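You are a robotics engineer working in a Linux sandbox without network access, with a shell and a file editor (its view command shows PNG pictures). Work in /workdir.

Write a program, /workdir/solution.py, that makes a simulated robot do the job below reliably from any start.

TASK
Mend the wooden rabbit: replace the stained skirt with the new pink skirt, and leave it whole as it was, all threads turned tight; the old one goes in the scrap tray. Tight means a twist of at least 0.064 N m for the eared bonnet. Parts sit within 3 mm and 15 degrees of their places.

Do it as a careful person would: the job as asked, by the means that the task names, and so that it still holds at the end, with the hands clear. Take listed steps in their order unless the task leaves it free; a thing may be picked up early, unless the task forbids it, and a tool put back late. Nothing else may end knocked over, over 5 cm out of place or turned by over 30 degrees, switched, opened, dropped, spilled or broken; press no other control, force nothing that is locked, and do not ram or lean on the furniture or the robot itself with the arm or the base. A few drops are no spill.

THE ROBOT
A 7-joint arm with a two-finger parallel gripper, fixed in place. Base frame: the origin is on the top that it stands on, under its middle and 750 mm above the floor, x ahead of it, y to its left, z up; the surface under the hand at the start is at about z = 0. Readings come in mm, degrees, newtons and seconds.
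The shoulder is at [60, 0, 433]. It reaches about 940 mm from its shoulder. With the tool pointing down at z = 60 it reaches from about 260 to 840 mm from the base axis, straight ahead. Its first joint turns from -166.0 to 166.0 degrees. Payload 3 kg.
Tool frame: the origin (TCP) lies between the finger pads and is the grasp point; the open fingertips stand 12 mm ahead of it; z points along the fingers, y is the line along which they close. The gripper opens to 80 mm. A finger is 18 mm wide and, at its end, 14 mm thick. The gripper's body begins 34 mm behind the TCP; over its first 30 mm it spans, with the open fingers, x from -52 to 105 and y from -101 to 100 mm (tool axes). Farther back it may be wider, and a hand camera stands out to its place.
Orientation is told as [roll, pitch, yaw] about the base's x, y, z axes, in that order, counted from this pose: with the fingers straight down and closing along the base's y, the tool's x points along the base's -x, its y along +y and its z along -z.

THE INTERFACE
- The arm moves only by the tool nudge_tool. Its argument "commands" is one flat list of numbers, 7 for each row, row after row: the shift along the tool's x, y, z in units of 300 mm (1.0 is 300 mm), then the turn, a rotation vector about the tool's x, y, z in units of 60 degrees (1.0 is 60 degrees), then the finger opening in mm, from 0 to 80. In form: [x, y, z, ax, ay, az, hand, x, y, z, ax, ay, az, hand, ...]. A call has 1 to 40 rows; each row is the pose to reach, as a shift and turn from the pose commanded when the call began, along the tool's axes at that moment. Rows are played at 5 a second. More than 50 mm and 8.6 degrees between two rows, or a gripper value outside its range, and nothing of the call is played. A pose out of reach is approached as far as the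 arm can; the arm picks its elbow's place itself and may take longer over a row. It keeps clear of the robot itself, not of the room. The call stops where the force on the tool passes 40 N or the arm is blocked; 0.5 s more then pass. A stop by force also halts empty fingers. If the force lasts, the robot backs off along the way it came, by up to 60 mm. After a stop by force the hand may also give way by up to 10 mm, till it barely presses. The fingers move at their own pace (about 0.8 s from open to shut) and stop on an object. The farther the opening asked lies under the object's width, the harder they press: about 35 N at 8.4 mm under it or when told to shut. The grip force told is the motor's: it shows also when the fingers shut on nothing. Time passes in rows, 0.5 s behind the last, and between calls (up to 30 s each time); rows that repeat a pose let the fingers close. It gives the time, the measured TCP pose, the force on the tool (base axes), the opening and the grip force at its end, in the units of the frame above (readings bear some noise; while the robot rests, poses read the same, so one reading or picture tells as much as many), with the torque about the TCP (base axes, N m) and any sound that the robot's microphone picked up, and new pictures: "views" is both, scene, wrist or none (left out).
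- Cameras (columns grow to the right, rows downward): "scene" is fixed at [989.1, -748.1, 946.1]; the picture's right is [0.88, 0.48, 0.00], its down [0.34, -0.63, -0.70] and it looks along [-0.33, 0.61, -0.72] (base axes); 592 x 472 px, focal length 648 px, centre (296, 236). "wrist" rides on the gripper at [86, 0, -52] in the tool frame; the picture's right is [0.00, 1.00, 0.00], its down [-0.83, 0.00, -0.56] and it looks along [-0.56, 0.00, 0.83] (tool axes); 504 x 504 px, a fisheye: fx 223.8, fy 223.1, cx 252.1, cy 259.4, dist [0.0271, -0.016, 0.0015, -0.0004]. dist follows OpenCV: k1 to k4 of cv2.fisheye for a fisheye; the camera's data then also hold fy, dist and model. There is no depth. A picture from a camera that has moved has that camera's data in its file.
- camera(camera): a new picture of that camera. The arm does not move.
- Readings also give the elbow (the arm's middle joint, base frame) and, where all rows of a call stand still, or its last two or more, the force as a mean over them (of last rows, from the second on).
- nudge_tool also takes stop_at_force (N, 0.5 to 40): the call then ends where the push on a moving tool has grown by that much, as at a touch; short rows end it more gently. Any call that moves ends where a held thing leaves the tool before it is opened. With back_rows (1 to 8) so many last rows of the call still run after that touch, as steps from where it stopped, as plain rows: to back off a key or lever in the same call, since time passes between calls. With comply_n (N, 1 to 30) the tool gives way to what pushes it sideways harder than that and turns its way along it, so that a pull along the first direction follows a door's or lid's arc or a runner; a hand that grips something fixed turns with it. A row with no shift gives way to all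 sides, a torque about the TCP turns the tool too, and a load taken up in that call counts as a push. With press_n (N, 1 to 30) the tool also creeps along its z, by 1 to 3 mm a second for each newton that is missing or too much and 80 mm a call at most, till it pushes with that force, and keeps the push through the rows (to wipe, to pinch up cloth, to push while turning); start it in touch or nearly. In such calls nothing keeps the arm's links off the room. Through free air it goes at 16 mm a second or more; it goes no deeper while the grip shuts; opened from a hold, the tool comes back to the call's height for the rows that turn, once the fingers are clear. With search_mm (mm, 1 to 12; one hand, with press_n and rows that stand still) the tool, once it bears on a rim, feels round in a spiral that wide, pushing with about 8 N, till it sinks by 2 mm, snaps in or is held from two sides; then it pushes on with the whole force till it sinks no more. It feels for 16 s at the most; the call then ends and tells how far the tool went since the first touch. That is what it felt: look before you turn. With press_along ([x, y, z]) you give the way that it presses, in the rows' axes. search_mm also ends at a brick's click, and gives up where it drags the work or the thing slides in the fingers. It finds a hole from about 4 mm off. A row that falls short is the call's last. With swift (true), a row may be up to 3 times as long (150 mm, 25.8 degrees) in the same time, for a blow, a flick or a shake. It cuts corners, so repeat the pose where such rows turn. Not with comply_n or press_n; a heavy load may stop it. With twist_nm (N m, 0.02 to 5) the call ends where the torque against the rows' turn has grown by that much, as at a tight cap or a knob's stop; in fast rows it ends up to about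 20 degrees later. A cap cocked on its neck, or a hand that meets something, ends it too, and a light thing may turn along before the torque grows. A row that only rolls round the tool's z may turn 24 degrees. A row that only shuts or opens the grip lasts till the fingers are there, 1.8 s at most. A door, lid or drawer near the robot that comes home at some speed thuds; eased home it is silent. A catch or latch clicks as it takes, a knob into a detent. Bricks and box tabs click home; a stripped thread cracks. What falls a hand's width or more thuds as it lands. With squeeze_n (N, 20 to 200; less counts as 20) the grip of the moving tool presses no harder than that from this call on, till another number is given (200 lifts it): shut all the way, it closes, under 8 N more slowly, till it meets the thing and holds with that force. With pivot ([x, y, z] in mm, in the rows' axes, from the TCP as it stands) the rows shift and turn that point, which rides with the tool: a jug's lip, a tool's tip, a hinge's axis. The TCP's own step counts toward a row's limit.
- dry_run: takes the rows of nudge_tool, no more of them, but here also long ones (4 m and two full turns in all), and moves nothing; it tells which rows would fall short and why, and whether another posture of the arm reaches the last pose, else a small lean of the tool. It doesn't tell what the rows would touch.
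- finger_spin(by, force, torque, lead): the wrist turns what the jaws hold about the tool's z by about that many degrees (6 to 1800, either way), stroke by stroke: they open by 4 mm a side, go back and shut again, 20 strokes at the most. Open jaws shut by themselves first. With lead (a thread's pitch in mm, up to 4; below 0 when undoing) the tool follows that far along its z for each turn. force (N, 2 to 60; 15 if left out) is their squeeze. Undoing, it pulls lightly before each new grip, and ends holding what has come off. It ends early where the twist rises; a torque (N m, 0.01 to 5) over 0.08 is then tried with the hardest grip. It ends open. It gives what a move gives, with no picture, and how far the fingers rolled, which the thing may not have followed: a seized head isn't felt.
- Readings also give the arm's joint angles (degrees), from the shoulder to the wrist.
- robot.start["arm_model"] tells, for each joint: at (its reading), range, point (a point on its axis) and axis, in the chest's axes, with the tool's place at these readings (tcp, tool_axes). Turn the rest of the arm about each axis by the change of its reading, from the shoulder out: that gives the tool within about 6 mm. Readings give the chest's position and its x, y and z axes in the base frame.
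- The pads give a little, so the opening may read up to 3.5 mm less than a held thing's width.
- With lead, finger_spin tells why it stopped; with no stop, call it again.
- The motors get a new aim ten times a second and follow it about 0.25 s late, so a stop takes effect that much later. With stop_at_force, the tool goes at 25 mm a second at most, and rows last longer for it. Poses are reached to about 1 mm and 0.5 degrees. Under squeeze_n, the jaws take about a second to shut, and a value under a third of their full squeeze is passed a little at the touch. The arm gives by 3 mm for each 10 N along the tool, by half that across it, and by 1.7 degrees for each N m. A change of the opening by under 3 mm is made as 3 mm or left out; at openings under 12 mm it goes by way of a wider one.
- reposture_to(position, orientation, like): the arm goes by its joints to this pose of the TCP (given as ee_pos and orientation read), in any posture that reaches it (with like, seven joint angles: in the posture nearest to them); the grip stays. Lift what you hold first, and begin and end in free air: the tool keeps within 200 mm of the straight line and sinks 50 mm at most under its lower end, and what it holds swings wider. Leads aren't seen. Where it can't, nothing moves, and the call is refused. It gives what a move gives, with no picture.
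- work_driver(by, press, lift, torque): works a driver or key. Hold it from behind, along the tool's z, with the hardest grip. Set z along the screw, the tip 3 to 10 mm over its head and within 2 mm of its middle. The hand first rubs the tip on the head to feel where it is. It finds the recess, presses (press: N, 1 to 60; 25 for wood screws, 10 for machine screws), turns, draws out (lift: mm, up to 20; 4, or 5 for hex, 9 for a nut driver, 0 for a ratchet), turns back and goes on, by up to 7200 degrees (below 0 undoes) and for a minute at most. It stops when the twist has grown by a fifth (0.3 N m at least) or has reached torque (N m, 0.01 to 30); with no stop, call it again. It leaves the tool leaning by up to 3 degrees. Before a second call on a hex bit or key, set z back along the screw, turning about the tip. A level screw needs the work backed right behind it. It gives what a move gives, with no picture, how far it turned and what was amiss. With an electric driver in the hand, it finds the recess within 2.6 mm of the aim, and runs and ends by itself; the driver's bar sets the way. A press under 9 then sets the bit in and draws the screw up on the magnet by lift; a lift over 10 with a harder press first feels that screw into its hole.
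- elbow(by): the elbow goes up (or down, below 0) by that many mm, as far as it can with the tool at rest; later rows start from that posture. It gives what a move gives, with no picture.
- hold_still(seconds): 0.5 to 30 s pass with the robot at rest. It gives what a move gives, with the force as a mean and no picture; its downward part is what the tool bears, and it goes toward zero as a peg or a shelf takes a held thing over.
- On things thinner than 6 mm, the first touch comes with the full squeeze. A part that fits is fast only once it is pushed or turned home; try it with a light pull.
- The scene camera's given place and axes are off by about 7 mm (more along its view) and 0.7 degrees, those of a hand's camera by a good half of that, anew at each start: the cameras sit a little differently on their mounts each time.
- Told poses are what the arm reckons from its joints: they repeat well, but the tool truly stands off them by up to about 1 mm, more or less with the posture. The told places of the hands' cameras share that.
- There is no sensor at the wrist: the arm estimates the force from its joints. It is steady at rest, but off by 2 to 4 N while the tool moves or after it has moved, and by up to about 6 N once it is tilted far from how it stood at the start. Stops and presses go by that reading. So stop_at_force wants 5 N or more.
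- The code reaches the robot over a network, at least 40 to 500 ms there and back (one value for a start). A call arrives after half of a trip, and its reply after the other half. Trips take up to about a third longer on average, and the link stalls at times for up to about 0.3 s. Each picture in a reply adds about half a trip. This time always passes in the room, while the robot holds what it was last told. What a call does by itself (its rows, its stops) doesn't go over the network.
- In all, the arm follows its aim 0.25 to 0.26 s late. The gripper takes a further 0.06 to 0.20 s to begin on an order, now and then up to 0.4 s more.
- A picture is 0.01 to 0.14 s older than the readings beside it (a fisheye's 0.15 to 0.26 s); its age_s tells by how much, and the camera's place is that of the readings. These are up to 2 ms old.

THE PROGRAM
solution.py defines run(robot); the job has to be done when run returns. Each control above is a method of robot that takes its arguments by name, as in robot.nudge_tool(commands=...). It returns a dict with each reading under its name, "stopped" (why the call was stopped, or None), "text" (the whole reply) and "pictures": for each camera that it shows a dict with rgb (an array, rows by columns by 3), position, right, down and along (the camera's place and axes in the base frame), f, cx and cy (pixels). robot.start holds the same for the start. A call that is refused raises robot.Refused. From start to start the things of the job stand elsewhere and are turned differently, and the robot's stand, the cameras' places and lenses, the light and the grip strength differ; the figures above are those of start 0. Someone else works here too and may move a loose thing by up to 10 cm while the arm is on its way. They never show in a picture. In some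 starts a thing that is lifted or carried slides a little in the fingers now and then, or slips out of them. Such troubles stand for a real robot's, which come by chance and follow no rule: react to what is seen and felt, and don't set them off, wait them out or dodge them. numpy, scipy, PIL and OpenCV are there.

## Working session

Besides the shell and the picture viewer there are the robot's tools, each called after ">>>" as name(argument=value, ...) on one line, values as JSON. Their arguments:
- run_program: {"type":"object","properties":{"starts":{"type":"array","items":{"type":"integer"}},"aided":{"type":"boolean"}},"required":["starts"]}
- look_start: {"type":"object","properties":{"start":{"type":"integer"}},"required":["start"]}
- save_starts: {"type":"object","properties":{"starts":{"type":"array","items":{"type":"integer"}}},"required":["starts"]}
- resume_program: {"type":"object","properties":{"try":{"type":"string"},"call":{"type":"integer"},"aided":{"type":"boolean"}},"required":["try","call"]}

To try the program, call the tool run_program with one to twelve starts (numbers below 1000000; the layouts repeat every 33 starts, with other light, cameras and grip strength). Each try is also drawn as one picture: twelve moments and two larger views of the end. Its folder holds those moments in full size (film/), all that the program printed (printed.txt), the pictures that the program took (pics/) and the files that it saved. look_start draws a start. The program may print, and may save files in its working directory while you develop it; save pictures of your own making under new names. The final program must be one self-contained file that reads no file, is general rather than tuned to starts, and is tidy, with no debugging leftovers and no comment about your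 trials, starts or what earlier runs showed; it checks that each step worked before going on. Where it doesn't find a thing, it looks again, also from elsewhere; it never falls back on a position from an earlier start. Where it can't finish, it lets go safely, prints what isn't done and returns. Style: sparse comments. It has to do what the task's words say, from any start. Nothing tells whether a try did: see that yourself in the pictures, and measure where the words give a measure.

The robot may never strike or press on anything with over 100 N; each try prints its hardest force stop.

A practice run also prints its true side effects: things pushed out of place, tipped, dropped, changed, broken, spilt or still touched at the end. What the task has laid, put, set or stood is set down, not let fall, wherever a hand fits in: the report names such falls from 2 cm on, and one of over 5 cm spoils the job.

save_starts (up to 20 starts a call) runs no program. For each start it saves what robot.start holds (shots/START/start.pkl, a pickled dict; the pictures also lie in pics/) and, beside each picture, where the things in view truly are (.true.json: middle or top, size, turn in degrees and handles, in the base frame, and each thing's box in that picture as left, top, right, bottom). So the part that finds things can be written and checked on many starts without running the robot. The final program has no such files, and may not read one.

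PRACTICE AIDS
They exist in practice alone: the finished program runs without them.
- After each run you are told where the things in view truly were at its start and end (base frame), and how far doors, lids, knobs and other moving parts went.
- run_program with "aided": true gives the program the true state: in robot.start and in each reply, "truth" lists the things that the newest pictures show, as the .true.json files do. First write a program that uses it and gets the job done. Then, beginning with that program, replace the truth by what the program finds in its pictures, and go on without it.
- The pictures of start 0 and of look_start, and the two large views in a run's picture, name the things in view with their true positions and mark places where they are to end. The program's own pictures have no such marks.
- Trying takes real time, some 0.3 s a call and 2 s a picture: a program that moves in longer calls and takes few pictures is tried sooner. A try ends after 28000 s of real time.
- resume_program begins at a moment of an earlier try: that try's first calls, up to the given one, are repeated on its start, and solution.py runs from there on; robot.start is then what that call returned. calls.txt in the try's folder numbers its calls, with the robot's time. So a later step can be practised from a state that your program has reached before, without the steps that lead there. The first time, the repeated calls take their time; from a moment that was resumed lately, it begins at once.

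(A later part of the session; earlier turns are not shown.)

```bash
cd /workdir; cat src/80_job*
```

```text
# ---------------------------------------------------------------- the job

PITCH, THREAD, PRESS, STEPS = 1.0, 1080, 1.3, 200
RISE = PITCH * THREAD / 360
FEELERS = [np.zeros(3), *(2 * ray(np.arange(0, 360, 60))), *(4 * ray(np.arange(15, 360, 36)))]


class Job(Scout):
    """`wrong` is the lowest part that has to come off the rod, `turns` how many degrees the bonnet is screwed on.

    A pink skirt that is hemmed in is shifted first, while the table still has room."""

    def __init__(self, robot):
        super().__init__(robot)
        self.wrong, self.turns, self.heading, self.shifts_left, self.turn_backs_left = None, THREAD, 0, 4, 2
        self.upset = self.fit_grip = self.scrapped = self.tight = self.unchecked = False

    def work(self):
        troubles = []
        for _ in range(STEPS):
            try:
                if not self.step():
                    return
            except Trouble as trouble:
                print(f"Setback: {trouble}.")
                troubles.append(str(trouble))
                if self.way and not self.lost and not isinstance(trouble, Slip):
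                    self.planner.failed.append(self.way.q)
                if self.stack and isinstance(trouble, Bump):
                    self.lose(self.stand)
                self.upset, self.way = True, None
                if troubles[-6:].count(troubles[-1]) == 6:
                    break
        raise Trouble("too much went wrong")

    def step(self):
        """Does what comes next; tells whether there was anything to do."""
        if self.upset:
            self.recover()
        elif not self.stack:
            self.survey()
            self.wrong, self.heading = self.stack[1], self.stand.facing
        elif self.lost:
            self.find(self.lost[-1])
        elif self.held and self.fit_grip and self.held.name == "stained skirt":
            self.scrap()
        elif self.held and self.fit_grip and self.held.name == self.next_part():
            self.put_on()
        elif self.held:
            self.park()
        elif self.unchecked:
            self.inspect()
        elif self.shifts_left and self.named("stained skirt") in self.stack and not self.pink_ways():
            self.shifts_left -= 1
            self.fetch(self.named("pink skirt"))
        elif self.wrong in self.stack:
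            self.take_off(self.stack[-1])
        elif self.next_part():
            self.fetch(self.named(self.next_part()))
        elif not self.tight and self.turn_backs_left and 10 < wrap(self.heading - self.stand.facing) < 45:
            self.turn_back()
        elif not self.tight:
            self.tighten()
        else:
            return False
        return True

    def next_part(self):
        if self.wrong in self.stack or len(self.stack) > len(ORDER):
            return None
        return ORDER[len(self.stack) - 1] if self.scrapped else "stained skirt"

    def recover(self):
        """Sees whether the part is still in the hand, and takes the hand up into free air."""
        arm = self.arm
        arm.wait(1)
        self.track()
        if self.held and arm.width < arm.least:
            self.lose(self.held)
            self.held = None
        if self.held and self.held.name == "bodice" and arm.width < 2 * arm.least - 3:
            self.fit_grip = False  # it has twisted off its shoulders
        if not self.held:
            arm.least = -1
            arm.fingers(max(arm.opening, 66))
        self.upset = False
        clear = max([ABOVE] + [thing.p[2] + thing.height + 20 for thing in self.stack if thing.footprint(arm.p) < 50])
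        if arm.p[2] < clear - 3:
            with suppress(OutOfReach):
                arm.reach(at(arm.p, clear), force=9)

    def find(self, thing):
        if thing.name in ("stand", "tray"):
            self.find_fixture(thing)
        elif self.find_part(thing) and self.wrong not in self.stack and (thing.name == "stained skirt" or self.askew(thing)):
            self.wrong = thing
        self.lost.remove(thing)
        self.blind.append((thing.p, self.missed_from))
        self.missed_from = np.zeros(3)

    def askew(self, part):
        return part.name not in ROUND and abs(wrap(part.facing - self.stand.facing)) > 10

    def pinch(self, name, width):
        self.arm.fingers(0)
        if abs(self.arm.width - width) > 4 if width else self.arm.width < 4:
            raise Trouble(f"the fingers missed the {name}")

    def grasp(self, part, fit_grip=True):
        """Shuts the fingers on the part, which they centre."""
        arm, across = self.arm, self.arm.tool[:, 1]
        sideways = part.name == "bodice" and abs(across @ part.R[:, 0]) > 0.7
        try:
            self.pinch(part.name, fit_grip and (BODICE_DEPTH if sideways else PARTS[part.name].width))
        except Trouble:
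            self.lost += [part] * (part in self.loose)
            raise
        part.shift(at(across, 0) * (across @ (arm.tcp - part.middle)))
        (self.stack if part in self.stack else self.loose).remove(part)
        self.held, self.grip, self.fit_grip = part, Grip.of(part, arm.tcp, arm.tool), fit_grip
        arm.least = 0.5 * arm.width
        self.wrong = None if part is self.wrong else self.wrong

    def put(self, onto, pose):
        """Counts the held part as standing at the pose."""
        self.adopt([self.held], [pose])
        onto.append(self.held)
        self.held, self.arm.least = None, -1

    def descend(self, grip, part, slide=0, thing=None):
        """Goes down to just over the grip on the part, which lies as the thing does that is measured on the way."""
        arm, thing = self.arm, thing or part
        for stage in (0, 1):
            before = thing.copy()
            self.locate([thing])
            if part is not thing:
                part.shift(thing.p - before.p)
            way = table_way(grip, part, slide=slide)
            arm.move(at(way.p[stage], arm.p[2]), way.R[0])
            arm.reach(way.p[1] if stage == 0 else way.p[2] + 3 * UP if part is thing else way.p[2] + 12 * UP)
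        return way

    def lift_away(self, slide=0):
        arm = self.arm
        if slide:
            arm.reach(arm.p + 4 * UP - slide * ahead(arm.R))
        arm.reach(at(arm.p, 80))
        arm.move(at(arm.p, HOVER))

    def fetch(self, part):
        arm, others = self.arm, self.besides(part)
        ways = [] if part.name == "stained skirt" else self.fit_ways(part, others, self.onward_ways(part))
        free = [] if ways and ways[0].cost < 22 else self.free_ways(part, others)
        if not ways and not free:
            return self.drag(part)
        fit_grip = not free or part.name == "stained skirt" and part.tilt < 1
        grip, _, slide = self.go(free or ways).choice
        arm.fingers(PARTS[part.name].opening if fit_grip else 76)
        way = self.descend(grip, part, slide)
        if arm.feel(way.p[2], step=1.5, force=5):
            arm.move(arm.p + 0.7 * UP)
        self.grasp(part, fit_grip)
        self.lift_away(slide)

    def drag(self, part):
        arm = self.arm
        grip, goal, slide = self.go(self.drag_ways(part, self.besides(part))).choice
        arm.fingers(BAND_OPENING)
        arm.reach(self.descend(grip, part, slide).p[2])
        self.lose(part)
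        arm.fingers(0, squeeze=20)
        arm.reach(*grip.on(goal), force=12)
        self.adopt([part], [goal])
        arm.fingers(BAND_OPENING)
        self.lift_away()

    def park(self):
        arm, part = self.arm, self.held
        self.check_grip(self.look())
        ways = self.parking_ways(part, self.grip, *self.reserve(part)) if self.fit_grip else self.regrip_ways(part, self.grip)
        planned = self.go(ways or self.parking_ways(part, self.grip))
        seen = self.check_grip(self.look())
        pose = landing(part, self.grip, np.degrees(np.arctan2(-arm.R[2, 2], arm.R[2, 0])) + np.arange(-6, 7))[1]
        pose.shift(at(planned.choice[1].middle, 0), turn(bearing(ahead(arm.R)) * UP))
        p, R = self.grip.on(pose)
        arm.move(at(p, HOVER), R)
        arm.lower(p, 8 if seen else 45)
        arm.move(arm.p + 0.7 * UP)
        self.put(self.loose, stood_up(pose) if pose.tilt < 70 else pose)
        self.lost += [part] * (pose.tilt > PARTS[part.name].safe_tilt / 2 or not (self.fit_grip or part.name in ROUND))
        arm.fingers(PARTS[part.name].opening if self.fit_grip else 76)
        self.lift_away()
        if not self.lost:
            self.locate([part])

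    def scrap(self):
        arm, part, tray = self.arm, self.held, self.named("tray")
        self.check_grip(self.look())
        ways = self.tray_ways(part, self.grip)
        self.fit_grip = bool(ways)
        pose = self.go(ways).choice[1].copy()
        self.descend(self.grip, pose, thing=tray)
        arm.lower(self.grip.on(pose)[0], 8)
        self.put(self.loose, stood_up(pose, TRAY_FLOOR))
        arm.fingers(63)
        self.lift_away()
        self.locate([part], slack=18)
        self.scrapped = True

    def over_rod(self, part, grips=None, spins=(0,)):
        """Takes the hand over the rod, measuring the rabbit on the way. Gives the way down and its choices."""
        arm = self.arm
        grip, facing, window = self.go(self.rod_ways(part, grips, spins)).choice
        facing -= self.stand.facing
        if not self.held:
            arm.fingers(PARTS[part.name].opening)
        for stage in (0, 1):
            view = self.look()
            if self.held:
                self.fit_grip = self.check_grip(view) and self.held.tilt < 25
                if not self.fit_grip:
                    raise Trouble(f"the {part.name} has slid in the fingers")
                grip = self.grip
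            self.locate(self.stack, [view])
            way = rod_way(part.name, grip, self.stand, facing + self.stand.facing, window)
            arm.move(way.p[stage], way.R[0])
            if stage == 0:
                arm.reach(way.p[1])
        return way

    def screw(self, way, angle, press=PRESS):
        """Turns the gripped bonnet in strokes. Pressing on it keeps the stand from turning along."""
        arm, bonnet, sense, roll = self.arm, self.stack[-1], np.sign(angle), -way.choice[2]
        while angle:
            if 90 - sense * roll < min(abs(angle), 30):
                arm.fingers(PARTS["bonnet"].opening)
                arm.roll(-180 * sense, rate=20)
                roll -= 180 * sense
                self.pinch("bonnet", PARTS["bonnet"].width)
            stroke = sense * min(abs(angle), 100 - sense * roll)
            arm.roll(stroke, press, PITCH, 8 if abs(angle) > 60 else 3)
            bonnet.shift(PITCH * stroke / 360 * UP, turn(stroke * UP), bonnet.p)
            angle, roll, self.turns = angle - stroke, roll + stroke, max(self.turns - stroke, 0)

    def grip_bonnet(self):
        way = self.over_rod(self.stack[-1])
        self.arm.reach(way.p[2] + PITCH * (THREAD - self.turns) / 360 * UP)
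        self.arm.settle()
        self.pinch("bonnet", PARTS["bonnet"].width)
        self.tight, self.unchecked = False, True
        return way

    def leave_rod(self, way):
        arm = self.arm
        arm.reach(at(arm.p, ABOVE))
        arm.move(arm.p, way.R[0])
        arm.move(way.p[0])

    def take_off(self, part):
        arm = self.arm
        if part.name != "bonnet":
            way = self.over_rod(part)
            arm.reach(way.p[-1])
            self.grasp(part)
            return self.leave_rod(way)
        way = self.grip_bonnet()
        self.screw(way, self.turns + 40 if self.turns else 180)
        low, wrong = arm.p, self.wrong
        self.grasp(part)
        arm.move(at(low, ABOVE), step=2)
        lifted, view = [thing.copy().shift((ABOVE - low[2] - 1) * UP) for thing in self.stack], self.look()
        if self.match([view], lifted, NUDGED / 8)[0] > self.match([view], self.stack, NUDGED / 8)[0]:
            arm.move(low - PRESS * UP, step=1)
            self.put(self.stack, Thing(part.name, at(self.stand.p, PARTS[part.name].seat + RISE), part.facing))
            self.wrong = wrong
            raise Trouble("the bonnet is still on its thread")
        self.leave_rod(way)

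    def thread(self, p):
        """Feels the held part's hole onto the rod; at p the part would stand on the rod's tip."""
        arm = self.arm
        arm.settle()
        touches = [p[2] - 1.5]
        for offset in FEELERS:
            arm.move(p + offset + 4 * UP)
            for rubbed in (False, True):
                if rubbed:
                    arm.wiggle(at(p + offset, arm.tcp[2] - 2))
                arm.feel(p + offset - 12 * UP, step=1.5, force=5)
                if arm.tcp[2] < np.median(touches) - 3.5:
                    return offset
                touches.append(arm.tcp[2])
            arm.move(at(arm.p, p[2] + 4))
        self.fit_grip = False
        raise Trouble(f"the {self.held.name} would not go onto the rod")

    def put_on(self):
        arm, part = self.arm, self.held
        self.check_grip(self.look())
        spins = ANY_SIDE if part.name in ROUND else (0,)
        if not self.rod_ways(part, [self.grip], spins):
            self.fit_grip = False
            return
        way = self.over_rod(part, [self.grip], spins)
        facing = way.choice[1]
        offset = self.thread(self.grip.on(Thing(part.name, at(self.stand.p, ROD), facing))[0])
        pose = Thing(part.name, at(self.stand.p, PARTS[part.name].seat), facing)
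        if part.name == "bonnet":
            arm.lower(way.p[2] + offset + RISE * UP)
            self.put(self.stack, pose.shift(RISE * UP))
            self.turns, self.unchecked = 0, True
            self.screw(way, 40 - THREAD)
        else:
            for p, R in zip(way.p[2:-1], way.R[2:-1]):
                arm.reach(p + offset, R, force=9, squeeze_n=20 if part.name == "pink skirt" else 200)
            arm.lower(way.p[-1] + offset)
            self.put(self.stack, pose)
            self.unchecked = part.name == "head"
        arm.fingers(PARTS[part.name].opening)
        self.leave_rod(way)

    def turn_back(self):
        """Lifts the rabbit a little by its bonnet and undoes the turn that the screwing has given it."""
        self.turn_backs_left -= 1
        way = self.grip_bonnet()
        angle, turns = wrap(self.heading - self.stand.facing) + 4, self.turns
        self.screw(way, angle, press=-5)
        self.turns = turns
        for part in self.stack[:-1]:
            part.shift(0, turn(angle * UP), part.p)
        self.arm.fingers(PARTS["bonnet"].opening)
        self.leave_rod(way)

    def tighten(self):
        """Turns the bonnet home. It is tight once it drags the whole rabbit round against the table's friction."""
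        bonnet, facing, owed = self.stack[-1], self.stand.facing, THREAD - self.turns
        owed += wrap(bonnet.facing - facing - owed, 180)
        owed += 180 * (owed < -16)
        self.turns = THREAD - owed
        way = self.grip_bonnet()
        self.screw(way, 40 - owed if owed > 60 else -max(owed, 0) - 11)
        self.arm.fingers(PARTS["bonnet"].opening)
        self.leave_rod(way)
        self.inspect()
        self.tight = owed <= 60 and wrap(facing - self.stand.facing) > 5.5
        if not self.tight:
            raise Trouble("the bonnet is not tight yet")
        if self.askew(bonnet) and self.wrong not in self.stack:
            self.wrong = bonnet

    def inspect(self):
        """Measures the rabbit from all sides; a part that sits askew or too high has to be put on again."""
        views = self.tour(at(self.stand.p, 90), (BESIDE,) * 3 + (LOW,), 90)
        self.locate(self.stack, views)
        for part in [part for part in self.stack if part.name not in ROUND]:
            if part.name == "head" and part is not self.stack[-1]:
                part.R = self.stand.R  # the bonnet's brim hides its face
                continue
            score, pose = self.seated(views, part)
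            if score:
                part.R = pose.R
                if part.name in ("bodice", "head") and self.wrong not in self.stack:
                    self.wrong = part if self.askew(part) or abs(pose.p[2] - PARTS[part.name].seat) > 2.5 else None
        self.unchecked = False

    def give_up(self):
        """Sets down what the hand holds, if it can, and tells what is left undone."""
        try:
            self.recover()
            if self.held:
                self.fit_grip = False
                self.park()
        except Trouble as trouble:
            print(f"The hand could not be cleared: {trouble}.")
        on = [part.name for part in self.stack[1:]]
        undone = [f"the {name} is not on the rabbit" for name in ORDER if name not in on]
        undone += ["the stained skirt is not in the tray"] * (not self.scrapped) + ["the bonnet is not tight"] * (not self.tight)
        print("Not done: " + ("; ".join(undone) or "the rabbit has not been checked") + ".")


def run(robot):
    job = Job(robot)
    try:
        job.work()
    except Trouble as trouble:
        print(f"Giving up: {trouble}.")
        job.give_up()
```

```bash
cd /workdir; cat src/70_look*; cat dev/tail.py
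```

```text
# ---------------------------------------------------------------- keeping track of things

# Places for the hand camera to look from: how far beside the thing, and how high.
HIGH, LOW, BESIDE = ((120, 620), (300, 600)), ((110, 428), (240, 413)), ((180, 300),)
NEAR, CLOSE = ((130, 225), (170, 205)), ((135, 150), (165, 170))
GAZES = ((0, 90), (0, 105), (180, 55), (180, 40), (90, 60), (270, 60))
# How freely a fit may shift (mm) and turn (degrees) a thing.
UPRIGHT, NUDGED, TUMBLED = np.array([8, 8, 0, 0, 0, 10]), np.array([8, 8, 0, 0, 0, 3]), np.array([5, 5, 2, 10, 10, 10])
IN_HAND, ON_ROD = np.array([3, 0.5, 3, 0.7, 4, 5]), np.array([0.5, 0.5, 2, 0, 0, 10])


class Scout(Bench):
    def __init__(self, robot):
        self.robot, arm = robot, Arm(robot)
        super().__init__(arm, Room(np.zeros(3), np.array(robot.start["pictures"]["scene"]["position"])))
        self.first = View(robot.start["pictures"]["wrist"], arm.cast), arm.tcp, arm.tool
        self.lost, self.blind, self.missed_from, self.way = [], [], np.zeros(3), None

    def go(self, ways):
        """Takes the hand to the beginning of the best of the ways that it can get to."""
        for self.way in cheapest(ways)[:15]:
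            goal, load = self.way.q[0], 45 * bool(self.held)
            routes = (self.planner.route(goal, self.things, load, inland) for inland in (35, 0, -999)[0 if load else 2:])
            route = next(filter(None, routes), None)
            try:
                for q in route or ():
                    self.arm.reposture(q)
            except self.robot.Refused:
                continue
            if route:
                return self.way
        raise Trouble("the arm finds no clear way")

    def tour(self, centre, tiers, spread=330):
        """One view from each of the tiers, so that they show as much as can be of the place round the centre."""
        arm, (first, p, R) = self.arm, self.first
        ways = []
        for tier in set(tiers):
            for side, (reach, height), (spin, dip) in product(range(0, 360, 30), tier, GAZES):
                tool, lens = aim(side + spin, dip), at(centre, height) + reach * ray(side)
                ways.append(make_way((lens, tier), 0, [(lens - tool @ CAMERA, tool)]))
        ways = [way for way in ways if way.p[0, 2] > 90]
        ways = self.planner.rank(ways, self.things, load=45 * bool(self.held), limit=300, least=18)
        probes = (square(420, 60).reshape(-1, 1, 3) + np.outer((40, 150, 260), UP)).reshape(-1, 3) * spread / 330
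        need = np.exp(-(np.linalg.norm(probes[:, :2] + 0.3 * spread * unit(centre[:2]), axis=1) / spread) ** 2)
        probes += centre
        sights = [first.sample(first.open, (probes[None] - way.p[0]) @ way.R[0] @ R.T + p)[1][0]
                  * unit(way.choice[0] - probes)[:, 2] ** 2 for way in ways]
        taken, views = [], []

        def cost(way, sight, tier):
            novelty = min((np.linalg.norm(way.choice[0] - old.choice[0]) / min(200, 1.5 * spread)
                           + np.linalg.norm(rotvec(way.R[0] @ old.R[0].T)) / 90 for old in taken), default=0)
            travel = np.abs(way.q[0] - arm.q).max() / 150 + np.linalg.norm(way.q[0] - arm.q) / 400
            strain = 6 * np.exp(-arm.kin.margin(way.q[0]) / 7)
            line = np.linspace(centre + 25 * UP, way.choice[0], 30)[3:]
            hidden = (self.room.heights[self.room.cells(line)] > line[:, 2]).any() and spread < 200
            return (9 * (way.choice[1] != tier) + 5 * hidden + self.planner.shunned(way.q) + travel + strain
                    - novelty - 6 * sight @ need / need.sum())

        for tier in tiers:
            for way, sight in zip(ways, sights):
                way.cost = cost(way, sight, tier)
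            taken.append(self.go(ways))
            need *= 1 - 0.6 * next(sight for way, sight in zip(ways, sights) if way is taken[-1])
            views.append(self.look())
        return views

    def scene(self):
        picture = self.robot.camera(camera="scene")["pictures"]["scene"]
        return View(picture, colour_cast(picture))

    def survey(self):
        """Finds the rabbit, the pink skirt and the tray, corrects the hand camera's mount and maps the rest."""
        rabbit = [Thing("stand", np.zeros(3))] + [Thing(name, PARTS[name].seat * UP) for name in ("stained skirt", *ORDER[1:])]
        pink, tray = Thing("pink skirt", np.zeros(3)), Thing("tray", np.zeros(3))
        views, mount = [self.first[0]], self.arm.mount
        for attempt in range(3):
            search([self.scene()], rabbit, np.zeros(3), 950)
            self.room = self.planner.room = Room(rabbit[0].p, self.room.lens)
            views += self.tour(rabbit[0].p, (HIGH,) * 4 + (LOW,) * 3)
            reach = 450 + 200 * attempt
            if search(views, rabbit, rabbit[0].p, reach - 300) > 0.24 and search(views, [pink], rabbit[0].p, reach, rabbit) > 0.24:
                fit(views, [rabbit, [pink]], UPRIGHT, mount=mount, windows=(8, 5, 4, 3))
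                if search(views, [tray], rabbit[0].p, reach, [*rabbit, pink]) > 0.4:
                    if fit(views, [rabbit, [pink], [tray]], UPRIGHT, mount=mount, windows=(4, 3, 2)).min() > 0.5:
                        self.stack, self.loose = rabbit, [pink, tray]
                        self.room.chart(views, [rabbit[0], pink, tray])
                        views += self.tour(at(rabbit[0].p, 70), (BESIDE,) * 3, 90)
                        fit(views, [rabbit, [pink], [tray]], UPRIGHT, mount=mount, windows=(5, 3, 2, 2))
                        return
            views, mount[:] = [], 0
        raise Trouble("the rabbit, the pink skirt and the tray were not all found")

    def track(self):
        if self.held:
            self.held.R = self.arm.tool @ self.grip.R.T
            self.held.p = self.arm.tcp - self.held.R @ self.grip.p

    def look(self):
        view = self.arm.look()
        self.track()
        return view

    def hiders(self, group):
        names = [thing.name for thing in group]
        return [thing for thing in [*self.things, self.held] if thing and thing.name not in names]

    def match(self, views, group, play, windows=(8, 5, 3, 2), frame=np.eye(3)):
        """Fits copies of the group to the views. Gives them with a score from 0 to 2, by outline and by colour."""
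        trial, others = [thing.copy() for thing in group], self.hiders(group)
        outline = fit(views, [trial], play, others, windows=windows, frame=frame)[0]
        colour = resemblance(views, trial, others)[0]
        return (outline + colour) * (outline > 0.5 and colour > 0.15), trial

    @staticmethod
    def adopt(group, trial):
        for thing, new in zip(group, trial):
            thing.p, thing.R = new.p, new.R

    def shows(self, view, group):
        sketch = Sketch(view, group, self.hiders(group), size=50)
        return (sketch.mine & sketch.open).sum() > 0.25 * sketch.whole

    def lose(self, thing):
        self.lost = [other for other in self.lost if other is not thing] + [thing]

    def locate(self, group, views=None, slack=10):
        """Measures the group's place unless it is hidden; it counts as lost if it isn't about where it was.

        If it was missed from here before and then found in the same place, something unknown hides it."""
        views = [view for view in views or [self.look()] if self.shows(view, group)]
        if not views:
            return
        score, trial = self.match(views, group, NUDGED, (10, 6, 3, 2))
        if score and np.linalg.norm(trial[0].p - group[0].p) <= slack:
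            self.adopt(group, trial)
        elif len(views) > 1 or not any(np.linalg.norm(group[0].p - p) < 4 and np.linalg.norm(views[0].origin - lens) < 40
                                       for p, lens in self.blind):
            self.missed_from = views[0].origin
            self.lose(group[0])
            raise Trouble(f"the {group[0].name} is not where it was")

    def find_fixture(self, thing):
        """Looks for the rabbit or the tray round where it was."""
        group = self.stack if thing is self.stand else [thing]
        views = self.tour(thing.p, (LOW,) * 3, 220)
        trial = [member.copy() for member in group]
        search(views, trial, thing.p, 200, self.hiders(group))
        score, trial = self.match(views, trial, UPRIGHT)
        if not score:
            raise Trouble(f"the {thing.name} is not in sight")
        self.adopt(group, trial)

    def seated(self, views, part):
        """The score and pose of the part on its seat, facing the way that is most like the views."""
        if part is self.stand:
            trials = [Thing(part.name, part.p, part.facing + spin) for spin in (-12, 0, 12)]
        else:
            seat = at(self.stand.p, PARTS[part.name].seat)
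            trials = likest(views, part, [seat], attitudes(part, [0], 30), self.hiders([part]), 0, 1)
            rivals = [trial for trial in trials if abs(wrap(trial.facing - trials[0].facing)) > 90]
            trials = trials[:2] + rivals[:1] + [Thing(part.name, seat, part.facing)] * (part in self.stack)
        score, (pose,) = max((self.match(views, [trial], ON_ROD, (5, 3, 2)) for trial in trials), key=lambda m: m[0])
        return score, self.right_way_round(views, pose)

    def right_way_round(self, views, part):
        """A bonnet's front is told by the pink insides of its ears alone."""
        def pinkness(pose):
            return sum(weight ** 2 * (view.sample(view.tone[..., 0] + view.tone[..., 1], points[None])[0].mean() - 0.2)
                       for view in views for colour, weight, points in Sketch(view, [pose], self.hiders([part])).patches()
                       if colour == PINK)

        return max(part, part.copy().shift(0, turn(180 * part.R[:, 2]), part.p), key=pinkness) if part.name == "bonnet" else part

    def dropped(self, views, part, centre, reach):
        """Scores and rough poses for the part on the table, however it lies; the likeliest first."""
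        taken = [thing for thing in self.loose if thing.name != "tray"]
        axes = [*attitudes(part, [0, 180], 120), *attitudes(part, [np.median(LYING[part.name])], 60)]
        trials = []
        for colour in part.colours:
            places = [self.floor(p) for p in sightings(views, part, colour, centre, reach, 16)
                      if self.room.inland[self.room.cells(p)] > -20 and all(thing.footprint(p) > 5 for thing in taken)]
            trials += [likest(views, part, [place], axes, self.hiders([part]), 30, 5)[0] for place in places[:5]]
        return sorted(((self.likeness(views, trial), trial) for trial in trials), key=lambda m: -m[0])

    def likeness(self, views, part):
        return resemblance(views, [part], self.hiders([part]), rim=False)[0]

    def head_matches(self, views, place, others):
        """Scores and poses for the head, which is placed as a ball first and then turned by its marks."""
        ball = likest(views, Thing("ball", place), [place], [np.eye(3)], others, 12, 2)[0]
        fit(views, [[ball]], TUMBLED * (1, 1, 1, 0, 0, 0), others)
        for marks, R in head_attitudes(views, ball.middle):
            head = Thing("head", ball.middle - 20 * UP).shift(0, R, ball.middle)
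            score, pose = self.match(views, [head], TUMBLED / 2, (4, 3, 2))
            yield score and max(score + 0.3 * marks, 0.1), pose

    def lying(self, views, part):
        """The score and pose of a part whose place on the table is roughly known."""
        place, others, matches = self.floor(part.middle), self.hiders([part]), []
        if part.name == "head":
            matches += self.head_matches(views, place, others)
        else:
            for group, count in (([0], 3), ([180] * (part.name not in ("bonnet", "collar")), 2), (LYING[part.name], 6)):
                trials = likest(views, part, [place], attitudes(part, group, 30), others, 18, 3)
                matches += [self.match(views, [trial], TUMBLED) for trial in trials[:count]]
        score, (pose,) = max(matches, key=lambda m: m[0])
        if pose.tilt < 10 or pose.tilt > 170 and part.name == "collar":
            _, (pose,) = self.match(views, [Thing(part.name, self.floor(pose.middle), pose.facing)], UPRIGHT, (4, 3, 2))
        return score, self.right_way_round(views, pose)

    def find_part(self, part):
        """Looks for a part that has dropped or been moved. Tells whether it is on the rod."""
        if part in self.loose:
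            self.loose.remove(part)
        centre, views = at(part.middle, 0), []
        next_up = len(self.stack) <= len(ORDER) and PARTS[part.name].seat == PARTS[ORDER[len(self.stack) - 1]].seat
        for tiers, reach in (((LOW,) * 3, 220), ((HIGH,) * 3 + (LOW,) * 2, 480)):
            views += self.tour(centre, tiers, min(reach, 330))
            self.locate(self.stack, views)
            on_rod, seated = self.seated(views, part) if next_up else (0, part)
            guesses = [guess for guess in self.dropped(views, part, centre, reach) if guess[0] > 0.1][:2]
            if on_rod and all(self.likeness(views, seated) > 0.8 * like for like, _ in guesses):
                self.adopt([part], [seated])
                self.stack.append(part)
                return True
            for _, rough in guesses:
                self.loose.append(rough)
                try:
                    score, pose = self.lying(self.tour(at(rough.middle, 0), (NEAR,) + (CLOSE,) * 3, 60), rough)
                finally:
                    self.loose.remove(rough)
                if score:
                    self.adopt([part], [pose])
                    self.loose.append(part)
                    return False
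        raise Trouble(f"the {part.name} is not in sight")

    def check_grip(self, view):
        """Measures how the held part sits in the fingers, where it may slide and swivel. Tells whether it was seen."""
        tcp, tool = self.arm.tcp, self.arm.tool
        play = IN_HAND * (0.05 if self.held.name == "head" else 1, 1, 1, 1, 1, 1)  # a ball's outline tells little of its distance

        def trial(slide, swivel):
            part = self.held.copy().shift(-slide * UP, turn(swivel * tool[:, 1]), tcp)
            score, pose = self.match([view], [part], play, (12, 8, 4, 3), np.stack([ahead(tool), tool[:, 1], UP], 1))
            return score - 0.1 * bool(slide or swivel), pose

        score, pose = trial(0, 0)
        if score < 1.3:
            score, pose = max((trial(*slip) for slip in product((0, 8, 17, 27, 38), range(-40, 41, 10))), key=lambda m: m[0])
        if score > 0:
            self.adopt([self.held], pose)
            self.grip = Grip.of(self.held, tcp, tool)
        return score > 0


# ======== DEV ========
import pickle as _pk, sys as _sys, time as _time, traceback as _tb
np.set_printoptions(precision=1,suppress=True,linewidth=200)
_N={'rabbit stand':'stand','pink skirt':'pink skirt','stained skirt':'stained skirt','blue bodice':'bodice','ruff collar':'collar','wooden rabbit head':'head','eared bonnet':'bonnet'}
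_LOG=open('log.txt','w'); _SHOTS=[]; _S={'truth':{}, 'job':None,'t':0}
def _log(*a): print('%5.0f'%_S['t'],*a,file=_LOG,flush=True)
def _note(reply):
    _S['t']=reply.get('time',_S['t'])
    if reply.get('pictures'):
        _S['truth']={}
        for t in reply.get('truth') or []:
            n=_N.get(t['name'])
            if n:
                f=t['yaw']-90; off={'bodice':4.0,'head':3.7}.get(n,0)
                _S['truth'][n]=(at(np.array(t['centre'])-off*ray(f)*(t['tilt']<15),t['foot_top_z'][0]),f,t['tilt'],np.array(t['centre']))
def _err(th):
    t=_S['truth'].get(th.name)
    if not t: return '%s at %s f%.0f'%(th.name,th.p,th.facing)
    return '%s at %s err %s f %.0f df %.0f tilt %.0f/%.0f'%(th.name,np.round(th.p).astype(int),at(th.middle,th.p[2])-t[0] if t[2]<15 else th.middle-t[3],t[1],wrap(th.facing-t[1]),th.tilt,t[2])
class _Robot:
    def __init__(s,r): s.r=r; s.start=r.start; s.Refused=r.Refused; s.n=0
    def __getattr__(s,k):
        def f(**kw):
            try: r=getattr(s.r,k)(**kw)
            except s.r.Refused as e: s.n+=1; _log('    #%d REFUSED'%s.n,k,str(e)[:200],np.round(_S['job'].arm.q),np.round(kw.get('like',0))); raise
            s.n+=1; _note(r)
            extra=[l for l in r['text'].split('\n') if any(w in l for w in ('sound','out of reach','heard'))]
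            if k in('nudge_tool','reposture_to'):
                _log('    #%d'%s.n,k[:5],len(kw.get('commands',[]))//7,'f%d'%kw['stop_at_force'] if 'stop_at_force' in kw else '',r['ee_pos'],'F',r['force'],'Tz',r['ft_torque'][2],'w',r['width'],np.round(r['joint angles']).astype(int),(r['stopped'] or '').replace('the force on the tool changed','FSTOP|').split('|')[0][:70],*extra)
            if k=='camera':
                j=_S['job']; _SHOTS.append(dict(n=s.n,p=j.arm.tcp,R=j.arm.tool,q=j.arm.q,width=j.arm.width,pictures=r['pictures'],truth=r.get('truth'),mount=j.arm.mount.copy(),cast=j.arm.cast,stack=[t.copy() for t in j.stack],loose=[t.copy() for t in j.loose],held=j.held and j.held.copy(),grip=j.grip))
                _log('    #%d picture %d'%(s.n,len(_SHOTS)-1))
            return r
        return f
_match=Scout.match
def _match2(self,views,group,play,*a,**k):
    sc,tr=_match(self,views,group,play,*a,**k)
    if not _S.get('quiet'): _log('  match%d %.2f mv %s'%(len(views),sc,tr[0].p-group[0].p),_err(tr[0]))
    _S['best']=max(_S.get('best',0),sc)
    return sc,tr
def _quiet(name,tell):
    f=getattr(Scout,name)
    def g(self,*a,**k):
        old=_S.get('quiet'); _S['quiet']=True; _S['best']=0; c=_time.process_time()
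        try: r=f(self,*a,**k)
        finally: _S['quiet']=old
        _log('  %s %.2f %.0fs'%(name,_S['best'],_time.process_time()-c),_err(tell(self,r,a))); return r
    setattr(Scout,name,g)
_quiet('check_grip',lambda s,r,a:s.held); _quiet('lying',lambda s,r,a:r[1]); _quiet('seated',lambda s,r,a:r[1]); _quiet('locate',lambda s,r,a:a[0][0])
Scout.match=_match2
_search=search
def search(views,group,*a,**k):
    r=_search(views,group,*a,**k); _log('  search %.2f'%r,_err(group[0])); return r
def _wrap(cls,name):
    f=getattr(cls,name)
    def g(self,*a,**k):
        _log(name.upper(),*[x.name for x in a if isinstance(x,Thing)],'held' if self.held else '',self.held.name if self.held else '','cpu %.0f'%_time.process_time())
        try: return f(self,*a,**k)
        except Trouble as e: _log('TROUBLE in',name,repr(e)); raise
    setattr(cls,name,g)
for _n in ('survey','take_off','park','scrap','fetch','put_on','recover','drag','thread','find','tighten','turn_back','inspect','give_up'):
    if hasattr(Job,_n): _wrap(Job,_n)
_go=Scout.go
def _go2(self,ways):
    if not ways: _log('  no ways')
    w=_go(self,ways); _log('  went way %d of %d cost %.1f heading %.0f dip %.0f dq %s'%([x is w for x in ways].index(True),len(ways),w.cost,bearing(ahead(w.R[0])),np.degrees(np.arctan2(-w.R[0][2,2],w.R[0][2,0])),np.round(self.arm.q-w.q[0]).astype(int))); return w
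Scout.go=_go2
_init=Job.__init__
def _init2(self,robot):
    _S['job']=self
    if _RESUME:
        D=_pk.load(open('/workdir/runs/%s/shots.pkl'%_RESUME[0],'rb')); now=robot.start; robot.start=_S['start']=D['start']; robot.n=_RESUME[1]
    _init(self,robot)
    if _RESUME:
        self.arm.read(now if 'joint angles' in now else robot.r.hold_still(seconds=0.5)); _unpack(self,D,_RESUME[1])
Job.__init__=_init2
_run=run
def run(robot):
    _note(robot.start)
    try: _run(_Robot(robot))
    finally:
        j=_S['job']; _pk.dump(dict(shots=[{k:([(t.name,t.p,t.R) for t in v] if k in('stack','loose') else (v and (v.name,v.p,v.R)) if k=='held' else (v and (v.p,v.R)) if k=='grip' else v) for k,v in s.items()} for s in _SHOTS],room=(j.room.grid,j.room.heights,j.room.inland>0),start=_S.get('start',robot.start),states=_STATES),open('shots.pkl','wb'))
        _log('END cpu %.0f'%_time.process_time())
STEPS=90
_STATES=[]; _RESUME=None; _HOOK=None
_FLAGS=('heading','turns','upset','fit_grip','scrapped','tight','unchecked')
def _pack(j):
    t=lambda x:(x.name,x.p.copy(),x.R.copy())
    return dict(n=j.robot.n,stack=[t(x) for x in j.stack],loose=[t(x) for x in j.loose],held=j.held and t(j.held),grip=j.grip and (j.grip.p,j.grip.R),
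        lost=[t(x) for x in j.lost],wrong=j.wrong and j.wrong.name,flags={k:getattr(j,k) for k in _FLAGS},arm=(j.arm.opening,j.arm.least,j.arm.mount.copy(),j.arm.p,j.arm.R))
def _unpack(j,D,n):
    s=[s for s in D['states'] if s['n']==n][0]; made={}
    def t(x):
        if x[0] not in made: made[x[0]]=Thing(x[0],x[1]); made[x[0]].R=x[2]
        return made[x[0]]
    j.stack=[t(x) for x in s['stack']]; j.loose=[t(x) for x in s['loose']]; j.held=s['held'] and t(s['held']); j.lost=[t(x) for x in s['lost']]
    j.grip=s['grip'] and Grip(*s['grip']); j.wrong=made.get(s['wrong']); j.__dict__.update(s['flags'])
    j.arm.opening,j.arm.least,j.arm.mount,j.arm.p,j.arm.R=s['arm']
    j.room.grid=D['room'][0]; j.room.set(D['room'][1],D['room'][2])
_step=Job.step
def _step2(self):
    _STATES.append(_pack(self)); _log('  step at call',self.robot.n)
    if _HOOK:
        r=_HOOK(self)
        if r is not None: return r
    return _step(self)
Job.step=_step2
```

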